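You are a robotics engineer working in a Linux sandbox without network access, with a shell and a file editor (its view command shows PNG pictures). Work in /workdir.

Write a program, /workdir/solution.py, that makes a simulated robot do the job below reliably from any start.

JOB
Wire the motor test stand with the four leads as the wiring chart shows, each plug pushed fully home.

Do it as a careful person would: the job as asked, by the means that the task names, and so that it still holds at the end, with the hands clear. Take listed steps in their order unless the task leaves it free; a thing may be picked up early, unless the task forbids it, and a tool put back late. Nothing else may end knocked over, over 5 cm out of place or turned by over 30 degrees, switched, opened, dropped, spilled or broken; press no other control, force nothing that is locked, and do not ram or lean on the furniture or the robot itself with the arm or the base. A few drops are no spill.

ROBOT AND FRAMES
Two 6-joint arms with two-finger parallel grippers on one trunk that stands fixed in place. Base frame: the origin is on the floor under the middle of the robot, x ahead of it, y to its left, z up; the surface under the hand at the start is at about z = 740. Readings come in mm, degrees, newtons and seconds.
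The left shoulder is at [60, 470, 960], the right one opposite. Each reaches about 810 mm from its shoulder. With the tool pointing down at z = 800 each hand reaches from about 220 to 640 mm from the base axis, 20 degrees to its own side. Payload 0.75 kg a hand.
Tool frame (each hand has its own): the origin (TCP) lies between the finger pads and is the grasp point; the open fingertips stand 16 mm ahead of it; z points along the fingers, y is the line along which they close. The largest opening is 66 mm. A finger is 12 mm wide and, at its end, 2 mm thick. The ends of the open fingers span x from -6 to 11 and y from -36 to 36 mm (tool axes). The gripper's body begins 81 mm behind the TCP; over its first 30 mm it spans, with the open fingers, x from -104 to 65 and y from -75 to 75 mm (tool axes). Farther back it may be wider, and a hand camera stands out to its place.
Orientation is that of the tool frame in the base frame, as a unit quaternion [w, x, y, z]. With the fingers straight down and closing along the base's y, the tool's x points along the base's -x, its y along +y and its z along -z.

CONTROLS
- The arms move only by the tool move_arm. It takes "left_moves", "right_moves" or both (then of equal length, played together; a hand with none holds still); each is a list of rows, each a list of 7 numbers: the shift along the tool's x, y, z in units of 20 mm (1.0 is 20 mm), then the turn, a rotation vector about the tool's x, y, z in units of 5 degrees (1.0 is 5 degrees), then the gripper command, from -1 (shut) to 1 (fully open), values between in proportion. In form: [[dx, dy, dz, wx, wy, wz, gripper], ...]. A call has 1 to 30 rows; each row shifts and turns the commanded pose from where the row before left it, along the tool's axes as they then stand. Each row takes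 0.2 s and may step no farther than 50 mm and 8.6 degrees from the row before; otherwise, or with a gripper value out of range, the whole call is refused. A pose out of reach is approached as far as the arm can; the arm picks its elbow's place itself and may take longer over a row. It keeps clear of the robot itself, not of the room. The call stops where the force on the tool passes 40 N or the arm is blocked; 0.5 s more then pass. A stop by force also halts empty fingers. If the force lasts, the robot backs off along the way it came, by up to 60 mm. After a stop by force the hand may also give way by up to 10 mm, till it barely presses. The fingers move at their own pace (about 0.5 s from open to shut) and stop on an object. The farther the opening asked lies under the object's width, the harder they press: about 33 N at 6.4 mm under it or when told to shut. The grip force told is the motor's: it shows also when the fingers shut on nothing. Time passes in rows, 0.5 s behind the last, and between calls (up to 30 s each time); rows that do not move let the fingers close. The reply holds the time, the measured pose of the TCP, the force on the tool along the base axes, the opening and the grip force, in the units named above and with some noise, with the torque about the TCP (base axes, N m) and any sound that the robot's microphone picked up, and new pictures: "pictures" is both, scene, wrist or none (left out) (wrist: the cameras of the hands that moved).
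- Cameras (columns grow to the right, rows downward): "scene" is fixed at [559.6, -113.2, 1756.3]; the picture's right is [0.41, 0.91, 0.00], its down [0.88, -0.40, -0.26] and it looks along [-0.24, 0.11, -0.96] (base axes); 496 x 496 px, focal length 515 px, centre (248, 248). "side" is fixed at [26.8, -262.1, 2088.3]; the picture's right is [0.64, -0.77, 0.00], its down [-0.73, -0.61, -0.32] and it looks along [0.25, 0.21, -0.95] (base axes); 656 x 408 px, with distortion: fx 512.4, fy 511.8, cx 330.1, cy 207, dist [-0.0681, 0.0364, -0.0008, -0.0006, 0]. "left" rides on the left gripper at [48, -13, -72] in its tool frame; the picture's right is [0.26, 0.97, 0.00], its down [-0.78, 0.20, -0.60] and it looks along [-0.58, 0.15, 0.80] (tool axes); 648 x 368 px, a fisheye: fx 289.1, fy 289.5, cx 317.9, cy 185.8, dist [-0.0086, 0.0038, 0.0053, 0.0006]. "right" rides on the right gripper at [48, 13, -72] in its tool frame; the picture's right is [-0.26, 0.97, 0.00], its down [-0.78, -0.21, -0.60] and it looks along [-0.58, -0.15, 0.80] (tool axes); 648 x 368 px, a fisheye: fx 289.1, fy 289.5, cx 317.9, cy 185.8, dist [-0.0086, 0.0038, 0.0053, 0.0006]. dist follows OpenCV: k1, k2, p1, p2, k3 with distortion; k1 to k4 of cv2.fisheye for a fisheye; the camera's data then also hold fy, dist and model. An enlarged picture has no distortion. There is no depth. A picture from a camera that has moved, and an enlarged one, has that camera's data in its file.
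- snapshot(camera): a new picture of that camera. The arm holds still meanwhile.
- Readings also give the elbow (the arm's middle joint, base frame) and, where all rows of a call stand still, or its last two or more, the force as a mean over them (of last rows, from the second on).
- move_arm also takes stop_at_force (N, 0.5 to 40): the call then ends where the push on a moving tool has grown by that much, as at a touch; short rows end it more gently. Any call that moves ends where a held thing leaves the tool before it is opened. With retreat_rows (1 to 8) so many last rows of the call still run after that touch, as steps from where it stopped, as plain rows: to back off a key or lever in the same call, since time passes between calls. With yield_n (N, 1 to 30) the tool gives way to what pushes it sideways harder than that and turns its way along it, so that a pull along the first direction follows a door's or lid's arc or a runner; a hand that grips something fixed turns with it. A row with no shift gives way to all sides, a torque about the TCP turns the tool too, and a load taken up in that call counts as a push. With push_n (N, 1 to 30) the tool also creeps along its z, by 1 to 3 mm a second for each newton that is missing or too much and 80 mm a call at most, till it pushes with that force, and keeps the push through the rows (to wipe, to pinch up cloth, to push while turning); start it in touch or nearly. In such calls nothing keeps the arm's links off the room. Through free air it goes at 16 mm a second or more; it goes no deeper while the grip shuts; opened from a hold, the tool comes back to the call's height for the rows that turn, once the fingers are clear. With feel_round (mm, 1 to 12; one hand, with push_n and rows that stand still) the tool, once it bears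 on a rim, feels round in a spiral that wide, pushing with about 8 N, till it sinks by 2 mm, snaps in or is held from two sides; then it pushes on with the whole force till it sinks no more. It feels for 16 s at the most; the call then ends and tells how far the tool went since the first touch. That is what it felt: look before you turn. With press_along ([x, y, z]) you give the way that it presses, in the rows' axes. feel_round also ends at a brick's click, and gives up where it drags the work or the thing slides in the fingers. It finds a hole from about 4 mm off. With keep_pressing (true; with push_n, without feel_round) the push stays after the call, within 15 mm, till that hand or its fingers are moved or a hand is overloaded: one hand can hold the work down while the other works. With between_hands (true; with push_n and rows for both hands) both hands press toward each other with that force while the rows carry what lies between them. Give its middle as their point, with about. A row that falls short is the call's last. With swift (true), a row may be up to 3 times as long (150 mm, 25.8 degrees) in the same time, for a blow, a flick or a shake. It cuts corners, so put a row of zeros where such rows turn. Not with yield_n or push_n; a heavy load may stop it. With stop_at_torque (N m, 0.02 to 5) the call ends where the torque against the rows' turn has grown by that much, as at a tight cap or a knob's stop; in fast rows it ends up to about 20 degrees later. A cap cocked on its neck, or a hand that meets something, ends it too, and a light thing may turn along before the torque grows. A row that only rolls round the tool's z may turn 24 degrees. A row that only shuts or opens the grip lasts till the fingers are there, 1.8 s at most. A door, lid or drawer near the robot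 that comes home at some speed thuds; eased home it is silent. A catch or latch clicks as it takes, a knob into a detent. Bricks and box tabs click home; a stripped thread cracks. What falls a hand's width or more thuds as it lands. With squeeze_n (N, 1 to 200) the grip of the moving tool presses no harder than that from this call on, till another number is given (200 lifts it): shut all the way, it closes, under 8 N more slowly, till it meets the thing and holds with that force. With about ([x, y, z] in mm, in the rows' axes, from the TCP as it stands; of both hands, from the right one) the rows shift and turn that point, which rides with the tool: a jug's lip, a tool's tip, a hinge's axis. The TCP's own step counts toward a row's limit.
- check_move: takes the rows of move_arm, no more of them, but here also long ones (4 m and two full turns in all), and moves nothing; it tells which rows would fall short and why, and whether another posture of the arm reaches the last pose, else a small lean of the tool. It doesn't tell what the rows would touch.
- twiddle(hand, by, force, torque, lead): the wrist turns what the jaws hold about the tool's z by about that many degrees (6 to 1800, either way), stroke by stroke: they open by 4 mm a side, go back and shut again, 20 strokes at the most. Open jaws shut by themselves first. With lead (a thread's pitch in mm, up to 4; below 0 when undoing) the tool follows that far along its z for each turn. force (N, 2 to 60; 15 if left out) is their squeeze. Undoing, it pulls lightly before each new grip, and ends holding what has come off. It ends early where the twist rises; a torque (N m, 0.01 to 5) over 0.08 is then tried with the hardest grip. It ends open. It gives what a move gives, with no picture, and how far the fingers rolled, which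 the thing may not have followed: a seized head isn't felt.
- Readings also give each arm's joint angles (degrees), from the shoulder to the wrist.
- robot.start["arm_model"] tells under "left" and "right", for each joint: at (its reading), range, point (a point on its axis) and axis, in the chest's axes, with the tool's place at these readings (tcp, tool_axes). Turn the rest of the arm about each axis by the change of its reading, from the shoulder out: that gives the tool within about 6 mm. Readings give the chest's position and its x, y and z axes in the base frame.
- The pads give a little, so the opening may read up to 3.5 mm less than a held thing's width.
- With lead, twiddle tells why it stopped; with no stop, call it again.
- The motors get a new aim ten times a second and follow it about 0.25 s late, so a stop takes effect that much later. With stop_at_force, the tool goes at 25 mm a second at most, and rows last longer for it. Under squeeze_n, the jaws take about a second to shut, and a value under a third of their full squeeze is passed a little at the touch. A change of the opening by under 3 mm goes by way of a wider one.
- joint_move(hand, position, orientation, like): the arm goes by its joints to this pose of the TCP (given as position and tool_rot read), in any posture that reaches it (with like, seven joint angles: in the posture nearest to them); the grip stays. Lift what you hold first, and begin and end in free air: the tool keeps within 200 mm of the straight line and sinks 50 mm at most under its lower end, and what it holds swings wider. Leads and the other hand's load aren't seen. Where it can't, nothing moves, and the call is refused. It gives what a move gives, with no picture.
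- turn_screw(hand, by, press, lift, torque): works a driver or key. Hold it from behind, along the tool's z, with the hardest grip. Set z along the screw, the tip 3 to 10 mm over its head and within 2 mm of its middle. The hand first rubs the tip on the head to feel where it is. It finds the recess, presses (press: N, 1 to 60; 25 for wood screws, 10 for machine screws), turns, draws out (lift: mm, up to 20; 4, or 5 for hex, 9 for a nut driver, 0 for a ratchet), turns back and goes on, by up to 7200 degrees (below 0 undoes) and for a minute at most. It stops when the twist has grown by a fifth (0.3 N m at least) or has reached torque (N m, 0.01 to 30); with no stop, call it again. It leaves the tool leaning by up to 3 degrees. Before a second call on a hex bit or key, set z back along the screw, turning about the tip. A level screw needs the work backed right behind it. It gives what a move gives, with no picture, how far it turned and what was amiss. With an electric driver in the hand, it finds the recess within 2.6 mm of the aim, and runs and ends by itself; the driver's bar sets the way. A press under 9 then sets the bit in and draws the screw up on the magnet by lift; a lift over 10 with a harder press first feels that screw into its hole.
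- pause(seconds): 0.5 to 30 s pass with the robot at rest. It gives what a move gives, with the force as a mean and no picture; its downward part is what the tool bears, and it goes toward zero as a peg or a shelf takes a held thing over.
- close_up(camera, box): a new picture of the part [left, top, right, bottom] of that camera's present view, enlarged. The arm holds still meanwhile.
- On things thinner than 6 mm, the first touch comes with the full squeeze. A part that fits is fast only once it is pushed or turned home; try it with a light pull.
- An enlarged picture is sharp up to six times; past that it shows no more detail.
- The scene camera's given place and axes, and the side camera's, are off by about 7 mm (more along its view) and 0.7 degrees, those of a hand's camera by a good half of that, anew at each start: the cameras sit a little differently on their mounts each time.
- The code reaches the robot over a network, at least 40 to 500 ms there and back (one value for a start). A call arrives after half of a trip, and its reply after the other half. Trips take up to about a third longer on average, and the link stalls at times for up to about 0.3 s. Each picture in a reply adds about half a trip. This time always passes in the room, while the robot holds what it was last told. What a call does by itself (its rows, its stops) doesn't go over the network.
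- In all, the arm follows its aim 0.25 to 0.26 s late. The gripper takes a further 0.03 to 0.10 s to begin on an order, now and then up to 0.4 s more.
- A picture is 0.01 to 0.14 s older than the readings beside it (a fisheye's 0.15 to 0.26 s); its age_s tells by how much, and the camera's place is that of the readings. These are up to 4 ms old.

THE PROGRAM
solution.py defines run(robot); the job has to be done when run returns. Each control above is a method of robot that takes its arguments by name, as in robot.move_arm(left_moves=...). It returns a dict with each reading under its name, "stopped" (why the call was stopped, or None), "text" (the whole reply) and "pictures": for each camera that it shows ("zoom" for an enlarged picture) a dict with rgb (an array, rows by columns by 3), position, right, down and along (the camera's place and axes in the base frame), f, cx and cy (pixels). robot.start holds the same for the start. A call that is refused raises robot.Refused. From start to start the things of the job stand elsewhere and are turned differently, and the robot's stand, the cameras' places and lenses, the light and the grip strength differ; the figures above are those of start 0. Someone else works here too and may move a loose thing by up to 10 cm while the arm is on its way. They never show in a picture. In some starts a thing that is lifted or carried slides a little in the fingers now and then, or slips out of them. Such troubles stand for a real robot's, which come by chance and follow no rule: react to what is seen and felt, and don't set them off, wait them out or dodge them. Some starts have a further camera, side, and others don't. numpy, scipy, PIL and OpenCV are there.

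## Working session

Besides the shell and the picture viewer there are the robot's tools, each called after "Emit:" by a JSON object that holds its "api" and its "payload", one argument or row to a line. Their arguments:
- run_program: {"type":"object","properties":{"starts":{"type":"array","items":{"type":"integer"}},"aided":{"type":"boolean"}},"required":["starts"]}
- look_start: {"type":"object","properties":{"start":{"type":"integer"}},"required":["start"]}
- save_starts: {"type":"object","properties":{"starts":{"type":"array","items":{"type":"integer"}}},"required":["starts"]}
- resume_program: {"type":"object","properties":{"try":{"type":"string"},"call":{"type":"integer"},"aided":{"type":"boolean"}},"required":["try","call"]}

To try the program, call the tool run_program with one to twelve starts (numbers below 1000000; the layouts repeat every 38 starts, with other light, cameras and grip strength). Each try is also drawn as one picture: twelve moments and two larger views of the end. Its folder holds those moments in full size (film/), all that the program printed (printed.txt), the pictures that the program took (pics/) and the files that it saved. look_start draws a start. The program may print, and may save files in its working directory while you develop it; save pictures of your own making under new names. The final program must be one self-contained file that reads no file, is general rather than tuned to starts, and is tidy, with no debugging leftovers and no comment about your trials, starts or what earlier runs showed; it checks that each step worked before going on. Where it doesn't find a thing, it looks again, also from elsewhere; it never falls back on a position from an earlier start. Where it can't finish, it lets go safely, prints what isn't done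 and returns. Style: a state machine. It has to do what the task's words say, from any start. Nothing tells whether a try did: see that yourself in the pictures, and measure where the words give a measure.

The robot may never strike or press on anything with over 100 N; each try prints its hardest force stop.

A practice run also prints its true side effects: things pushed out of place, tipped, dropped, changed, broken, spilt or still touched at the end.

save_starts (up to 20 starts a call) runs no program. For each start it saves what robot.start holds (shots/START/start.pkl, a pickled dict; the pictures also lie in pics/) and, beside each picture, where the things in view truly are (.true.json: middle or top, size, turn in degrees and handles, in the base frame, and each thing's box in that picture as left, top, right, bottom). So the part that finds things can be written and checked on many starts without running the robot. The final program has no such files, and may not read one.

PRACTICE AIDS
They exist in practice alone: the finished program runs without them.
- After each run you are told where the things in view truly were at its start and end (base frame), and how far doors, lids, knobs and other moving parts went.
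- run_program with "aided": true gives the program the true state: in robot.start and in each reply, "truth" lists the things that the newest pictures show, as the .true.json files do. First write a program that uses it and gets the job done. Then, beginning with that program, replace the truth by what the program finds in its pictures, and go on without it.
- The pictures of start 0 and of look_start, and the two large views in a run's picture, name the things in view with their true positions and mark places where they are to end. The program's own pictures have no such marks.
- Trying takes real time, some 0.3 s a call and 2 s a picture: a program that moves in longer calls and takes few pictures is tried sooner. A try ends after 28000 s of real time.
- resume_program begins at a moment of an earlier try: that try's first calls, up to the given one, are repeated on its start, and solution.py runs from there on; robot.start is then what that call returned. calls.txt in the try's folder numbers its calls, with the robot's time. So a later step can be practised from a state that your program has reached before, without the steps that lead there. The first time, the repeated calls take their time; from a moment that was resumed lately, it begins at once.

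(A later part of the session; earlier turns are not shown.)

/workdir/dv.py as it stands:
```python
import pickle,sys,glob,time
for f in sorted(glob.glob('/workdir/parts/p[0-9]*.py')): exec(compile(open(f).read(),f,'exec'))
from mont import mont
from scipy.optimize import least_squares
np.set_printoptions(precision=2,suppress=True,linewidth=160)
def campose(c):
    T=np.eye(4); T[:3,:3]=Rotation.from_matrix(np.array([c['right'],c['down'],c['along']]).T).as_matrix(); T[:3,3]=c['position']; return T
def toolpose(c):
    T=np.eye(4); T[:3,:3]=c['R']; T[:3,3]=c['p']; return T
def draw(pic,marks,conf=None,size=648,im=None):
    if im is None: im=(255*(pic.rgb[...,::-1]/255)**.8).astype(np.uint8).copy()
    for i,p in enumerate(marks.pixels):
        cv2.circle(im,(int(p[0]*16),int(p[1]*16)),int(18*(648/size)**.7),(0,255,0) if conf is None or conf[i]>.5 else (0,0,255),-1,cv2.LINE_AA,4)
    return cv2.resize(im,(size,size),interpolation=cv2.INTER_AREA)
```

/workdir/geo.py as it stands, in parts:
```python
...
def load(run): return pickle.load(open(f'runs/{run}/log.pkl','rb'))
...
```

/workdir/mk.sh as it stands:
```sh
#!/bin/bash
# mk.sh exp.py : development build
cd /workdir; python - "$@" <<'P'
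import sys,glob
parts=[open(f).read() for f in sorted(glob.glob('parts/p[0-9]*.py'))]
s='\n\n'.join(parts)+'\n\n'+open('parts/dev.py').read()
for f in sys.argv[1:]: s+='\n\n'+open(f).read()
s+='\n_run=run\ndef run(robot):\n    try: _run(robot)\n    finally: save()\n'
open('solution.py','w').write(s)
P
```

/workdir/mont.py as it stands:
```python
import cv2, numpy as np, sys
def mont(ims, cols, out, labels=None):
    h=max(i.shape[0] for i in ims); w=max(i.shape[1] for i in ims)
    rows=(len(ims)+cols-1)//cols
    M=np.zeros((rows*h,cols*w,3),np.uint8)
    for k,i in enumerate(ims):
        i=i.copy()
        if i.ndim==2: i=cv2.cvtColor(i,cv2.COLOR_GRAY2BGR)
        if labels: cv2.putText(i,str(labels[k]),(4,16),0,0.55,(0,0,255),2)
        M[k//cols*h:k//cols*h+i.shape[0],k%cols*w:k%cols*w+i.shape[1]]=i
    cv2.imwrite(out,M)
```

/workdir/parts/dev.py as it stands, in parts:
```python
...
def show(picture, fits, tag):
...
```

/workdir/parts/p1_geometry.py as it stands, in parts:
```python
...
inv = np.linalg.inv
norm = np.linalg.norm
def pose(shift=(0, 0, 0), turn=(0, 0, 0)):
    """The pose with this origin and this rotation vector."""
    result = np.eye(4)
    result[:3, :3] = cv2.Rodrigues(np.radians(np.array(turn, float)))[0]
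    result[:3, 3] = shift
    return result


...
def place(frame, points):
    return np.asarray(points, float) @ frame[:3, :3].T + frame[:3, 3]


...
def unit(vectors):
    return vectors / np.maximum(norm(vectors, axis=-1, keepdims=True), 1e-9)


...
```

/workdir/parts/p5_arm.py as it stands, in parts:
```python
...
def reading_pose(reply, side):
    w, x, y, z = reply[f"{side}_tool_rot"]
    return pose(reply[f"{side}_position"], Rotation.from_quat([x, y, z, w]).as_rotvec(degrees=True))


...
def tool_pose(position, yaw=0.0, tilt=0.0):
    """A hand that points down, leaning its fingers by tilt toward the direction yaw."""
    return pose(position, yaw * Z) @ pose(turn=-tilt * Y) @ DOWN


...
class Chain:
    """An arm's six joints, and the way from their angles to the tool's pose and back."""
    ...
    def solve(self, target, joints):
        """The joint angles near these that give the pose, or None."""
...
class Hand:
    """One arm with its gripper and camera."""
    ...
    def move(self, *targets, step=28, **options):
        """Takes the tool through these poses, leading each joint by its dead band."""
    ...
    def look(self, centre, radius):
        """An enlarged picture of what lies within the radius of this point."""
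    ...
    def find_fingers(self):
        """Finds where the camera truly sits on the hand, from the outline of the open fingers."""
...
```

View /workdir/v/a.png

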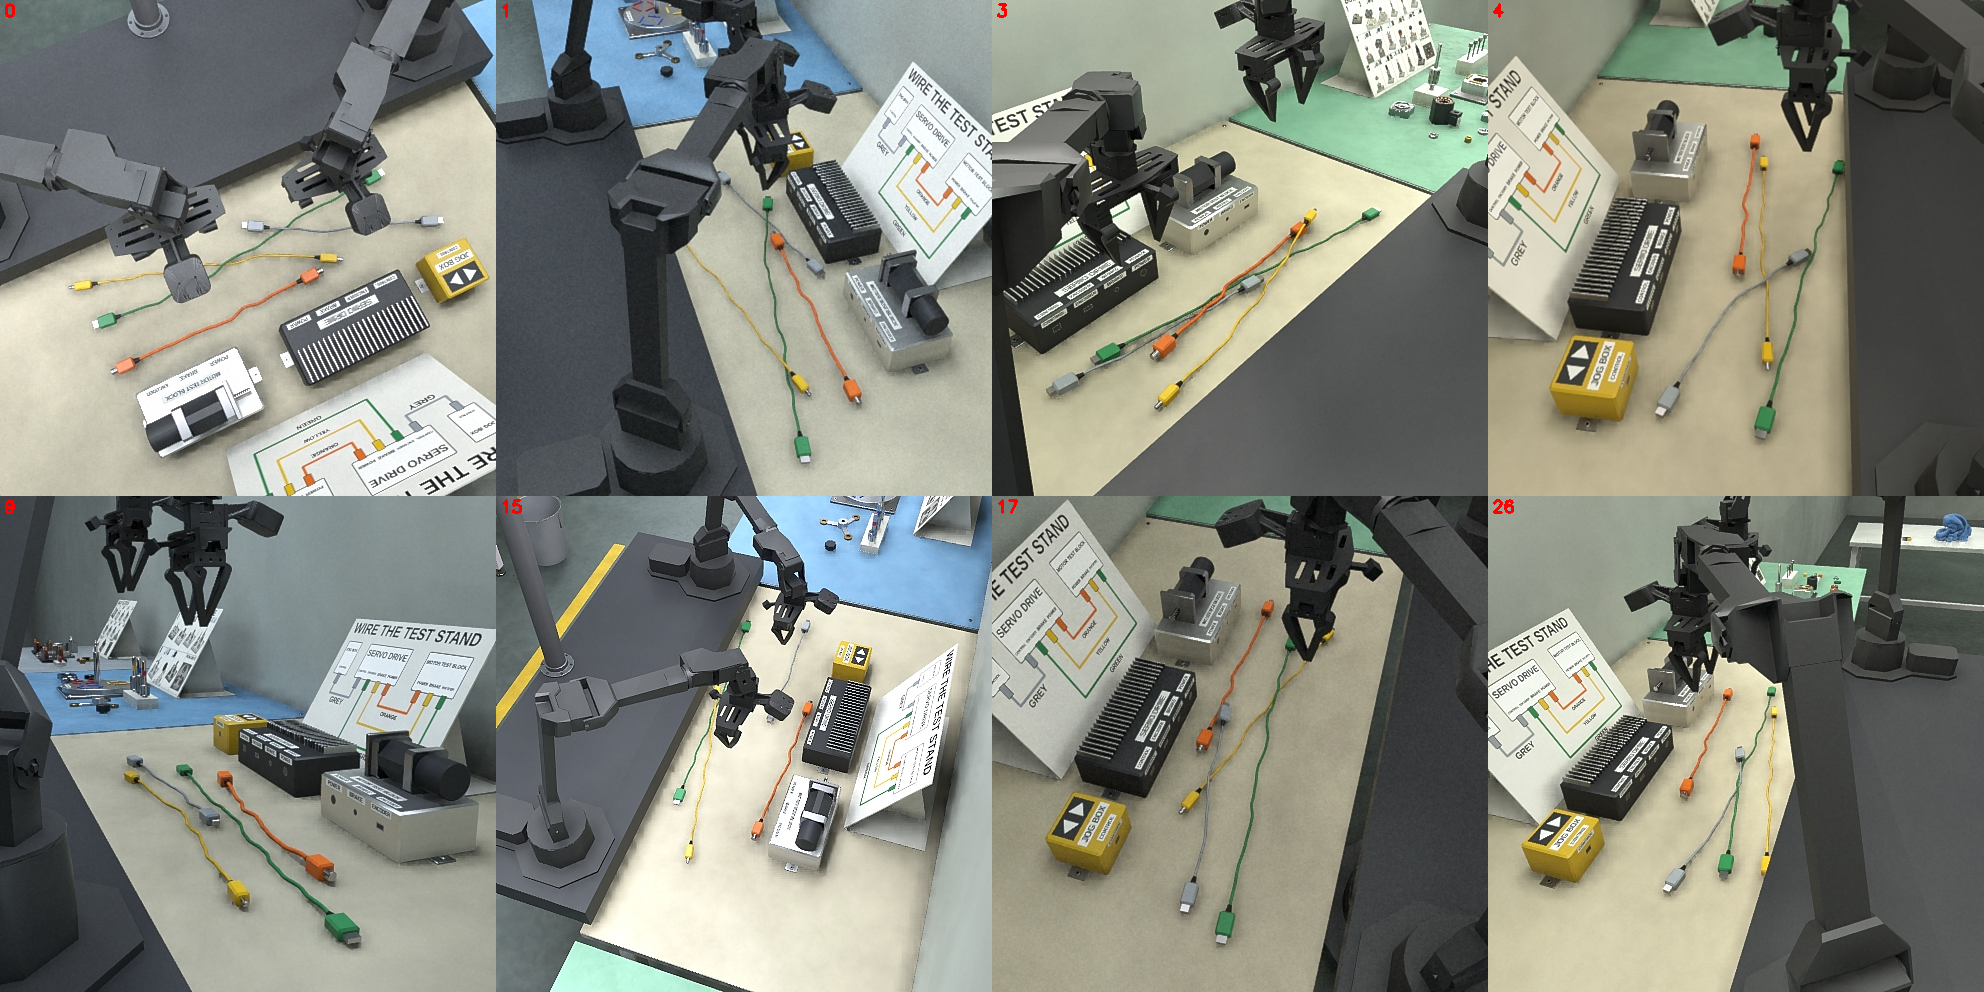

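View /workdir/v/b.png

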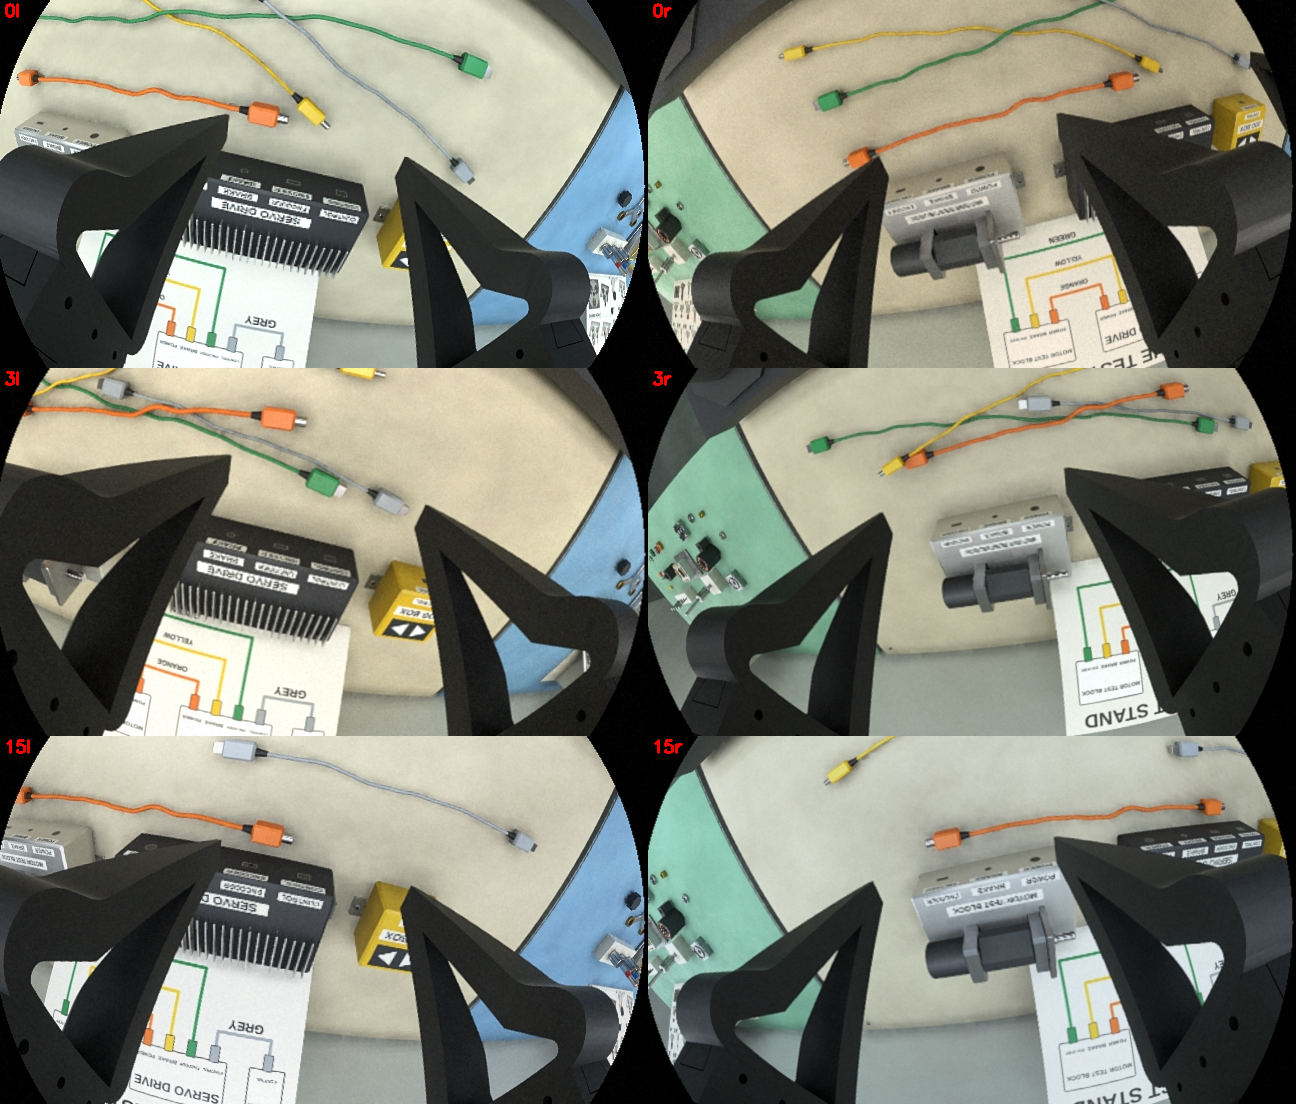

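```bash
cd /workdir && python - <<'P'
from dv import *
import json
for k in (0,1,2,9):
    st=pickle.load(open(f'shots/{k}/start.pkl','rb'))
    c=Chain(st,'left'); d=Chain(st,'right')
    print(k,st['chest position'],c.limits.tolist(),c.home,c.points[0],d.points[0], st['left_position'], st['right_position'])
print(c.points,c.axes,c.tool)
print(d.limits.tolist(), d.axes)
zs=[]
for k in range(38):
    T=[t for f in glob.glob(f'shots/{k}/pics/*.true.json') for t in json.load(open(f))['things']]
    pl={(t['name'],tuple(t['centre'])):t for t in T if 'plug' in t['name']}
    ch=[t for t in T if 'chart' in t['name']][0]
    st=pickle.load(open(f'shots/{k}/start.pkl','rb'))
    print(k,len(pl),sorted(t['foot_top_z'][0] for t in pl.values()),[t['tilt'] for t in pl.values() if t['tilt']!=90],ch['centre'],ch['yaw'],st['left_position'],st['right_position'])
print(set(t['name'] for k in range(38) for f in glob.glob(f'shots/{k}/pics/*.true.json') for t in json.load(open(f))['things']))
P
```

```text
0 [0.0, 0.0, 959.9] [[-175.0, 175.0], [-104.0, 70.0], [2.0, 178.0], [-175.0, 175.0], [-105.0, 126.0], [-175.0, 175.0]] [52.31 19.52 78.59  0.05 83.22 52.13] [ 60.  470.  911.9] [  60.  -470.   911.8] [334.2, 114.9, 981.0] [326.9, -133.9, 1037.8]
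1 [-0.1, 0.1, 959.9] [[-175.0, 175.0], [-104.0, 70.0], [2.0, 178.0], [-175.0, 175.0], [-105.0, 126.0], [-175.0, 175.0]] [53.31 23.34 65.12 -0.05 92.88 53.03] [ 59.9 470.1 911.9] [  59.9 -469.9  911.8] [340.2, 94.3, 1020.5] [314.1, -162.6, 1076.9]
2 [0.1, -0.2, 959.9] [[-175.0, 175.0], [-104.0, 70.0], [2.0, 178.0], [-175.0, 175.0], [-105.0, 126.0], [-175.0, 175.0]] [41.48 11.31 85.12 -0.01 84.93 41.18] [ 60.1 469.8 911.9] [  60.1 -470.2  911.8] [367.8, 197.9, 1009.3] [322.4, -143.9, 1014.1]
9 [-0.0, -0.2, 960.0] [[-175.0, 175.0], [-104.0, 70.0], [2.0, 178.0], [-175.0, 175.0], [-105.0, 126.0], [-175.0, 175.0]] [50.09  6.79 78.83  0.   95.56 49.91] [ 60.  469.8 912. ] [  60.  -470.2  911.9] [310.0, 171.3, 1073.9] [344.6, -73.6, 1036.2]
[[  60.   469.8  912. ]
 [  60.   469.8  960. ]
 [ 120.7  397.2 1250.9]
 [ 248.6  244.3 1266.1]
 [ 312.6  167.8 1273.8]
 [ 311.2  169.5 1169. ]] [[ 0.    0.   -1.  ]
 [ 0.77  0.64  0.  ]
 [ 0.77  0.64  0.  ]
 [-0.64  0.76 -0.08]
 [ 0.77  0.64  0.  ]
 [ 0.01 -0.02  1.  ]] [[  -1.      0.     -0.01  310.1 ]
 [   0.      1.      0.02  171.  ]
 [   0.01    0.02   -1.   1074.1 ]
 [   0.      0.      0.      1.  ]]
[[-175.0, 175.0], [-104.0, 70.0], [2.0, 178.0], [-175.0, 175.0], [-105.0, 126.0], [-175.0, 175.0]] [[ 0.    0.    1.  ]
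 [-0.81  0.58  0.  ]
 [-0.81  0.58  0.  ]
 [ 0.58  0.8   0.13]
 [-0.81  0.58  0.  ]
 [-0.02 -0.02 -1.  ]]
0 8 [740.0, 740.0, 740.0, 740.0, 740.0, 740.0, 740.0, 740.0] [] [736.0, -4.0, 873.0] -90.0 [334.2, 114.9, 981.0] [326.9, -133.9, 1037.8]
1 8 [740.0, 740.0, 740.0, 740.0, 740.0, 740.0, 740.0, 740.0] [] [731.0, 0.0, 873.0] -89.0 [340.2, 94.3, 1020.5] [314.1, -162.6, 1076.9]
2 8 [740.0, 740.0, 740.0, 740.0, 740.0, 740.0, 740.0, 740.0] [] [723.0, 41.0, 873.0] -91.0 [367.8, 197.9, 1009.3] [322.4, -143.9, 1014.1]
3 8 [740.0, 740.0, 740.0, 740.0, 740.0, 740.0, 740.0, 761.0] [89, 92] [718.0, 57.0, 873.0] -91.0 [328.4, 129.6, 980.9] [312.8, -164.0, 1073.3]Traceback (most recent call last):
  File "<stdin>", line 13, in <module>
IndexError: list index out of range
```

```bash
cd /workdir && python - <<'P'
from dv import *
import json
for k in range(38):
    T=[t for f in glob.glob(f'shots/{k}/pics/*.true.json') for t in json.load(open(f))['things']]
    pl={(t['name'],tuple(t['centre'])):t for t in T if 'plug' in t['name']}
    ch=[t for t in T if 'chart' in t['name']]
    st=pickle.load(open(f'shots/{k}/start.pkl','rb'))
    print(k,len(pl),[(t['name'][:3],t['foot_top_z'][0]) for t in pl.values() if t['foot_top_z'][0]!=740],ch and ch[0]['centre'],np.round(st['left_position']),np.round(st['right_position']))
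print(set(t['name'] for k in range(38) for f in glob.glob(f'shots/{k}/pics/*.true.json') for t in json.load(open(f))['things']))
P
cat > e3.py <<'P'
def run(robot):
    A=Hand(robot,'left'); B=Hand(robot,'right')
    A.move(tool_pose([330,300,1000],0,-10)); B.move(tool_pose([330,-300,1000],0,-10))
    A.find_fingers()
    for box in ([0,0,648,368],[120,0,520,140],[150,0,500,350],[0,0,330,150],[318,0,648,150],[60,0,590,60]):
        d=robot.close_up(camera='left',box=box)['pictures']['zoom']; print(box,d['rgb'].shape,d['f'],d['cx'],d['cy'],np.array(d['along'])@A.tool[:3,:3])
        cv2.imwrite('z_%d_%d_%d_%d.png'%tuple(box),d['rgb'][...,::-1])
P
./mk.sh e3.py
```

```text
0 8 [] [736.0, -4.0, 873.0] [334. 115. 981.] [ 327. -134. 1038.]
1 8 [] [731.0, 0.0, 873.0] [ 340.   94. 1020.] [ 314. -163. 1077.]
2 8 [] [723.0, 41.0, 873.0] [ 368.  198. 1009.] [ 322. -144. 1014.]
3 8 [('yel', 761.0)] [718.0, 57.0, 873.0] [328. 130. 981.] [ 313. -164. 1073.]
4 8 [] [] [ 262.  123. 1079.] [ 271.  -98. 1066.]
5 8 [] [732.0, 71.0, 873.0] [ 353.  224. 1007.] [ 336. -103.  980.]
6 8 [] [727.0, 78.0, 873.0] [ 322.  147. 1006.] [ 310. -170. 1045.]
7 8 [] [] [ 370.  195. 1019.] [ 330. -125.  981.]
8 8 [] [] [ 346.  236. 1064.] [ 341.  -87. 1026.]
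9 8 [] [] [ 310.  171. 1074.] [ 345.  -74. 1036.]
10 8 [] [] [ 314.  164. 1091.] [ 366. -201. 1014.]
11 8 [] [724.0, 30.0, 873.0] [ 332.  123. 1011.] [ 335. -110. 1048.]
12 8 [('gre', 739.0)] [718.0, -4.0, 873.0] [ 333.  119. 1004.] [ 321. -149. 1009.]
13 8 [] [727.0, 109.0, 873.0] [ 368.  199. 1023.] [ 337. -105. 1009.]
14 8 [] [767.0, 93.0, 873.0] [380. 173. 981.] [ 332. -121. 1036.]
15 8 [] [722.0, 24.0, 873.0] [377. 179. 981.] [ 366. -200. 1029.]
16 8 [] [718.0, 59.0, 873.0] [330. 128. 981.] [ 326. -135. 1017.]
17 8 [] [] [ 295.  196. 1098.] [ 338.  -99. 1020.]
18 8 [] [] [ 301.  187. 1093.] [ 341.  -91. 1002.]
19 8 [] [] [ 312.  167. 1089.] [ 263. -120. 1089.]
20 8 [] [] [ 313.  166. 1047.] [ 331. -121.  981.]
21 8 [] [723.0, 14.0, 873.0] [ 327.  135. 1002.] [ 333. -116. 1020.]
22 8 [] [726.0, 51.0, 873.0] [ 376.  183. 1005.] [ 263. -120. 1066.]
23 8 [] [] [ 268.  110. 1081.] [ 371. -191. 1012.]
24 8 [] [] [ 347.   67. 1021.] [ 307. -177. 1105.]
25 8 [] [] [ 345.   74. 1031.] [ 355. -221. 1065.]
26 8 [] [719.0, 14.0, 873.0] [ 346.   69. 1021.] [ 356. -219. 1071.]
27 8 [] [723.0, 101.0, 873.0] [ 393.  216. 1015.] [ 282.  -58. 1067.]
28 8 [] [] [ 266.  115. 1075.] [ 320. -148. 1043.]
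29 8 [] [735.0, -20.0, 873.0] [ 319.  154. 1027.] [ 387. -153.  980.]
30 8 [] [] [ 273.   97. 1064.] [ 319. -152. 1032.]
31 8 [] [730.0, -9.0, 873.0] [ 321.  149. 1020.] [ 376. -180. 1006.]
32 8 [] [] [ 348.  231. 1027.] [ 337. -105. 1016.]
33 8 [] [775.0, 169.0, 873.0] [ 413.  346. 1008.] [ 287.  -23. 1056.]
34 8 [] [719.0, 2.0, 873.0] [348.  58. 980.] [ 317. -158. 1049.]
35 8 [] [] [ 326.  137. 1028.] [ 332. -119. 1032.]
36 8 [] [730.0, 12.0, 873.0] [333. 118. 981.] [ 268. -110. 1086.]
37 8 [] [] [ 265.  117. 1066.] [ 333. -115. 1022.]
{'yellow lead', 'orange lead', 'green plug', 'grey plug', 'yellow plug', 'grey lead', 'orange plug', 'wiring chart', 'green lead'}
```

Emit:
{"api": "run_program", "payload": {
  "starts": [3]
}}

```text
start 3: the program ran to its end; ended at 8 s after 9 calls; force stops 0; side effects: none; picture: runs/015_start3/film.png
truly, at the start (base frame, mm): orange lead middle [362.0, -109.0, 747.0]; orange plug middle [342.0, 94.0, 751.0], turned 6.0 degrees; orange plug middle [369.0, -311.0, 750.0], turned 179.0 degrees; grey lead middle [370.0, 58.0, 744.0]; grey plug middle [401.0, 238.0, 748.0], turned -10.0 degrees; grey plug middle [336.0, -122.0, 748.0], turned 170.0 degrees; yellow lead middle [309.0, -95.0, 748.0]; yellow plug middle [269.0, 154.0, 748.0], turned 6.0 degrees; yellow plug middle [365.0, -340.0, 770.0], turned -167.0 degrees; green lead middle [349.0, -151.0, 743.0]; green plug middle [403.0, 157.0, 747.0], turned -10.0 degrees; green plug middle [291.0, -458.0, 747.0], turned 172.0 degrees; wiring chart middle [718.0, 57.0, 873.0], turned -91.0 degrees
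truly, at the end (base frame, mm): orange lead middle [362.0, -109.0, 747.0]; orange plug middle [342.0, 94.0, 751.0], turned 6.0 degrees; orange plug middle [369.0, -311.0, 750.0], turned 179.0 degrees; grey lead middle [370.0, 58.0, 744.0]; grey plug middle [401.0, 238.0, 748.0], turned -10.0 degrees; grey plug middle [336.0, -122.0, 748.0], turned 170.0 degrees; yellow lead middle [309.0, -95.0, 748.0]; yellow plug middle [269.0, 154.0, 748.0], turned 6.0 degrees; yellow plug middle [365.0, -340.0, 770.0], turned -167.0 degrees; green lead middle [349.0, -151.0, 743.0]; green plug middle [403.0, 157.0, 747.0], turned -10.0 degrees; green plug middle [291.0, -458.0, 747.0], turned 172.0 degrees
[0, 0, 648, 368] (648, 648, 3) 151.1 323.8 323.8 [-0.57  0.15  0.8 ]
[120, 0, 520, 140] (648, 648, 3) 320.0 318.8 500.5 [-0.57  0.15  0.8 ]
[150, 0, 500, 350] (648, 648, 3) 387.1 306.0 350.8 [-0.57  0.15  0.8 ]
[0, 0, 330, 150] (648, 648, 3) 295.4 633.3 633.3 [-0.57  0.15  0.8 ]
[318, 0, 648, 150] (648, 648, 3) 302.2 -0.3 648.0 [-0.57  0.15  0.8 ]
[60, 0, 590, 60] (648, 648, 3) 174.6 273.5 374.2 [-0.57  0.15  0.8 ]
```

```bash
cd /workdir && python - <<'P'
import cv2,glob
from mont import mont
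fs=sorted(glob.glob('runs/015*/z_*.png'))
mont([cv2.resize(cv2.imread(f),(500,500),interpolation=cv2.INTER_AREA) for f in fs],3,'v/a.png',[f.split('/')[-1] for f in fs])
P
```

```text
(no output)
```

View /workdir/v/a.png

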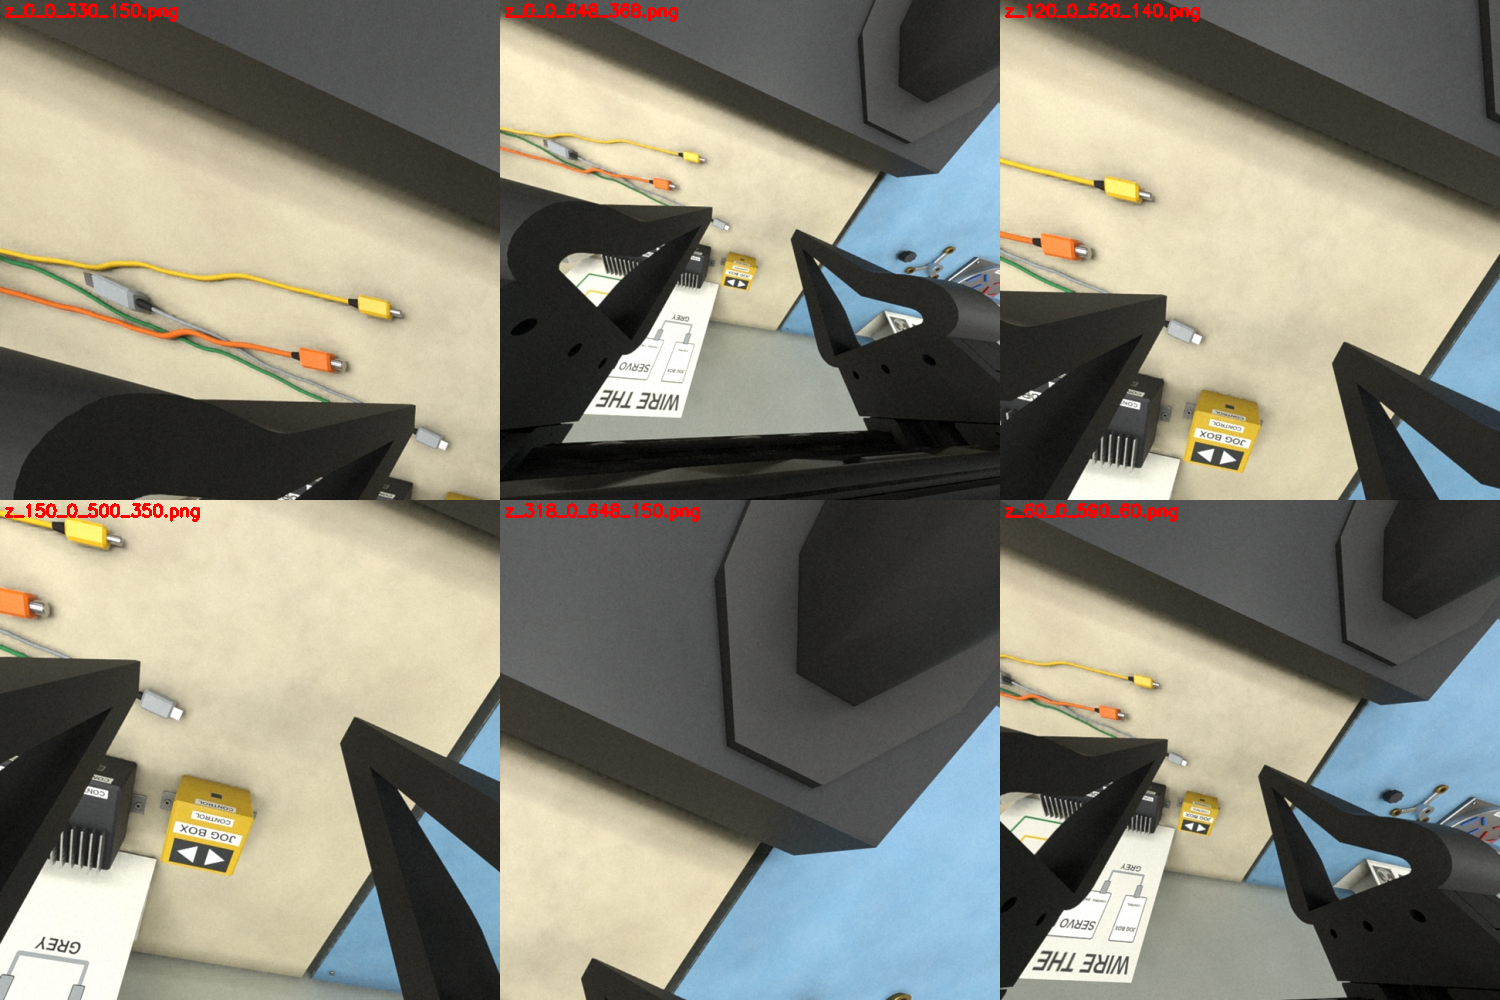

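```bash
cd /workdir && cat > cover.py <<'P'
from dv import *
st=pickle.load(open('shots/0/start.pkl','rb'))
ims=np.array([cv2.imread(f'shots/{k}/pics/000_left.png').max(2) for k in range(0,38,2)])
free=(np.percentile(ims,85,axis=0)>105).astype(np.uint8)
free=cv2.morphologyEx(free,cv2.MORPH_OPEN,np.ones((9,9)))
dist=cv2.distanceTransform(np.pad(free,1),cv2.DIST_L2,5)[1:-1,1:-1]
L=st['pictures']['left']; mount=inv(reading_pose(st,'left'))@campose(L); ch=Chain(st,'left')
def pix(T,P):
    m=place(inv(T@mount),P); a=np.arctan2(norm(m[:,:2],axis=1),m[:,2]); return unit(m[:,:2])*a[:,None]*L['f']+(L['cx'],L['cy']),a
def margin(T,P):
    p,a=pix(T,P); ok=(p>=0).all(1)&(p<(647,367)).all(1)&(a<np.radians(50))
    return np.where(ok,dist[np.clip(p[:,1].astype(int),0,367),np.clip(p[:,0].astype(int),0,647)],0)/5.04
G=np.array([(x,y,748) for x in range(180,531,25) for y in range(-60,521,40)],float)
Dv=np.array([(x,y,806) for x in (470,530,585) for y in range(-20,431,50)],float)
def score(v):
    v=v.reshape(-1,5); Ts=[tool_pose(w[:3],w[3],w[4]) for w in v]
    m=np.max([margin(T,np.r_[G,Dv]) for T in Ts],axis=0)
    return np.minimum(m,6).mean()-0.0005*np.abs(v[:,3]).sum()-0.003*np.abs(v[:,2]-1050).mean()-0.002*np.abs(v[:,1]-250).mean(),m
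if __name__=='__main__':
  rng=np.random.default_rng(0)
  for n,init in ((2,[[330,250,1130,0,-15],[330,250,1130,0,10]]),(3,[[330,250,1080,0,-20],[330,250,1080,0,0],[330,250,1080,0,15]]),(2,[[330,400,1130,-90,-10],[330,300,1130,-90,10]])):
    v=np.array(init,float).ravel(); s=score(v)[0]
    for it in range(5000):
        w=v+rng.normal(size=len(v))*np.tile([15,15,15,4,2],n)*(rng.random(len(v))<.3); W=w.reshape(-1,5); W[:,2]=np.clip(W[:,2],980,1160); W[:,0]=np.clip(W[:,0],250,450); W[:,1]=np.clip(W[:,1],150,450)
        t=score(w)[0]
        if t>s: v,s=w,t
    m=score(v)[1]; print(n,s,v.reshape(-1,5).round(),(m<4).mean(),(m<1).mean(),[ch.solve(tool_pose(w[:3],w[3],w[4]),ch.home) for w in v.reshape(-1,5)])
  cv2.imwrite('v/a.png',free*255)
P
python cover.py
```

```text
2 5.796606045031242 [[ 250.  175. 1050.  -22.  -13.]
 [ 250.  250. 1050.  -33.   23.]] 0.027450980392156862 0.0 [array([53.36,  5.82, 85.68,  6.94, 99.86, 31.62]), array([ 54.88, -26.62, 120.6 ,  -9.06,  65.11,  24.03])]
3 5.937820943805057 [[ 294.  232. 1059.  -11.  -19.]
 [ 299.  248. 1050.    0.   -5.]
 [ 250.  249. 1051.   -1.   26.]] 0.0 0.0 [array([ 39.99,   5.69,  85.19,   9.54, 105.68,  30.44]), array([40.98, -4.02, 96.71,  3.02, 90.78, 40.98]), array([ 64.81, -21.6 , 117.36, -23.91,  73.91,  68.83])]
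2 5.650767128463077 [[ 250.  402. 1051.  -78.  -19.]
 [ 263.  252. 1051.  -75.  -10.]] 0.023529411764705882 0.00392156862745098 [array([ 32.66, -22.08, 115.98, -13.33,  99.28, -45.88]), array([ 49.98,  -5.62,  98.88,  -4.32,  95.88, -25.47])]
```

```bash
cd /workdir && cat > e3.py <<'P'
def view_pose(centre,distance,yaw,tilt):
    return tool_pose(centre,yaw,tilt)@pose([0.22*distance-48,0,72-distance])
def run(robot):
    t0=time.time()
    A=Hand(robot,'left'); B=Hand(robot,'right')
    for h in (A,B):
        h.move(view_pose([275,h.sign*370,748],390,0,-13))
    for h in (A,B):
        pic=h.look(np.array([275,h.sign*330,748]),100); h.white=np.median(pic.rgb.reshape(-1,3),0)
        print(h.find_fingers(),h.white)
        for c,d,tilt,r in (((275,120,748),390,-13,155),((450,120,748),390,10,155),((520,60,800),330,20,170),((520,300,800),330,20,170),((450,370,748),390,10,155),((275,370,748),390,-13,155)):
            c=np.array(c)*(1,h.sign,1); h.move(view_pose(c,d,0,tilt)); pic=h.look(c,r); show(pic,[],'v')
    print(time.time()-t0)
P
./mk.sh e3.py
```

```text
(no output)
```

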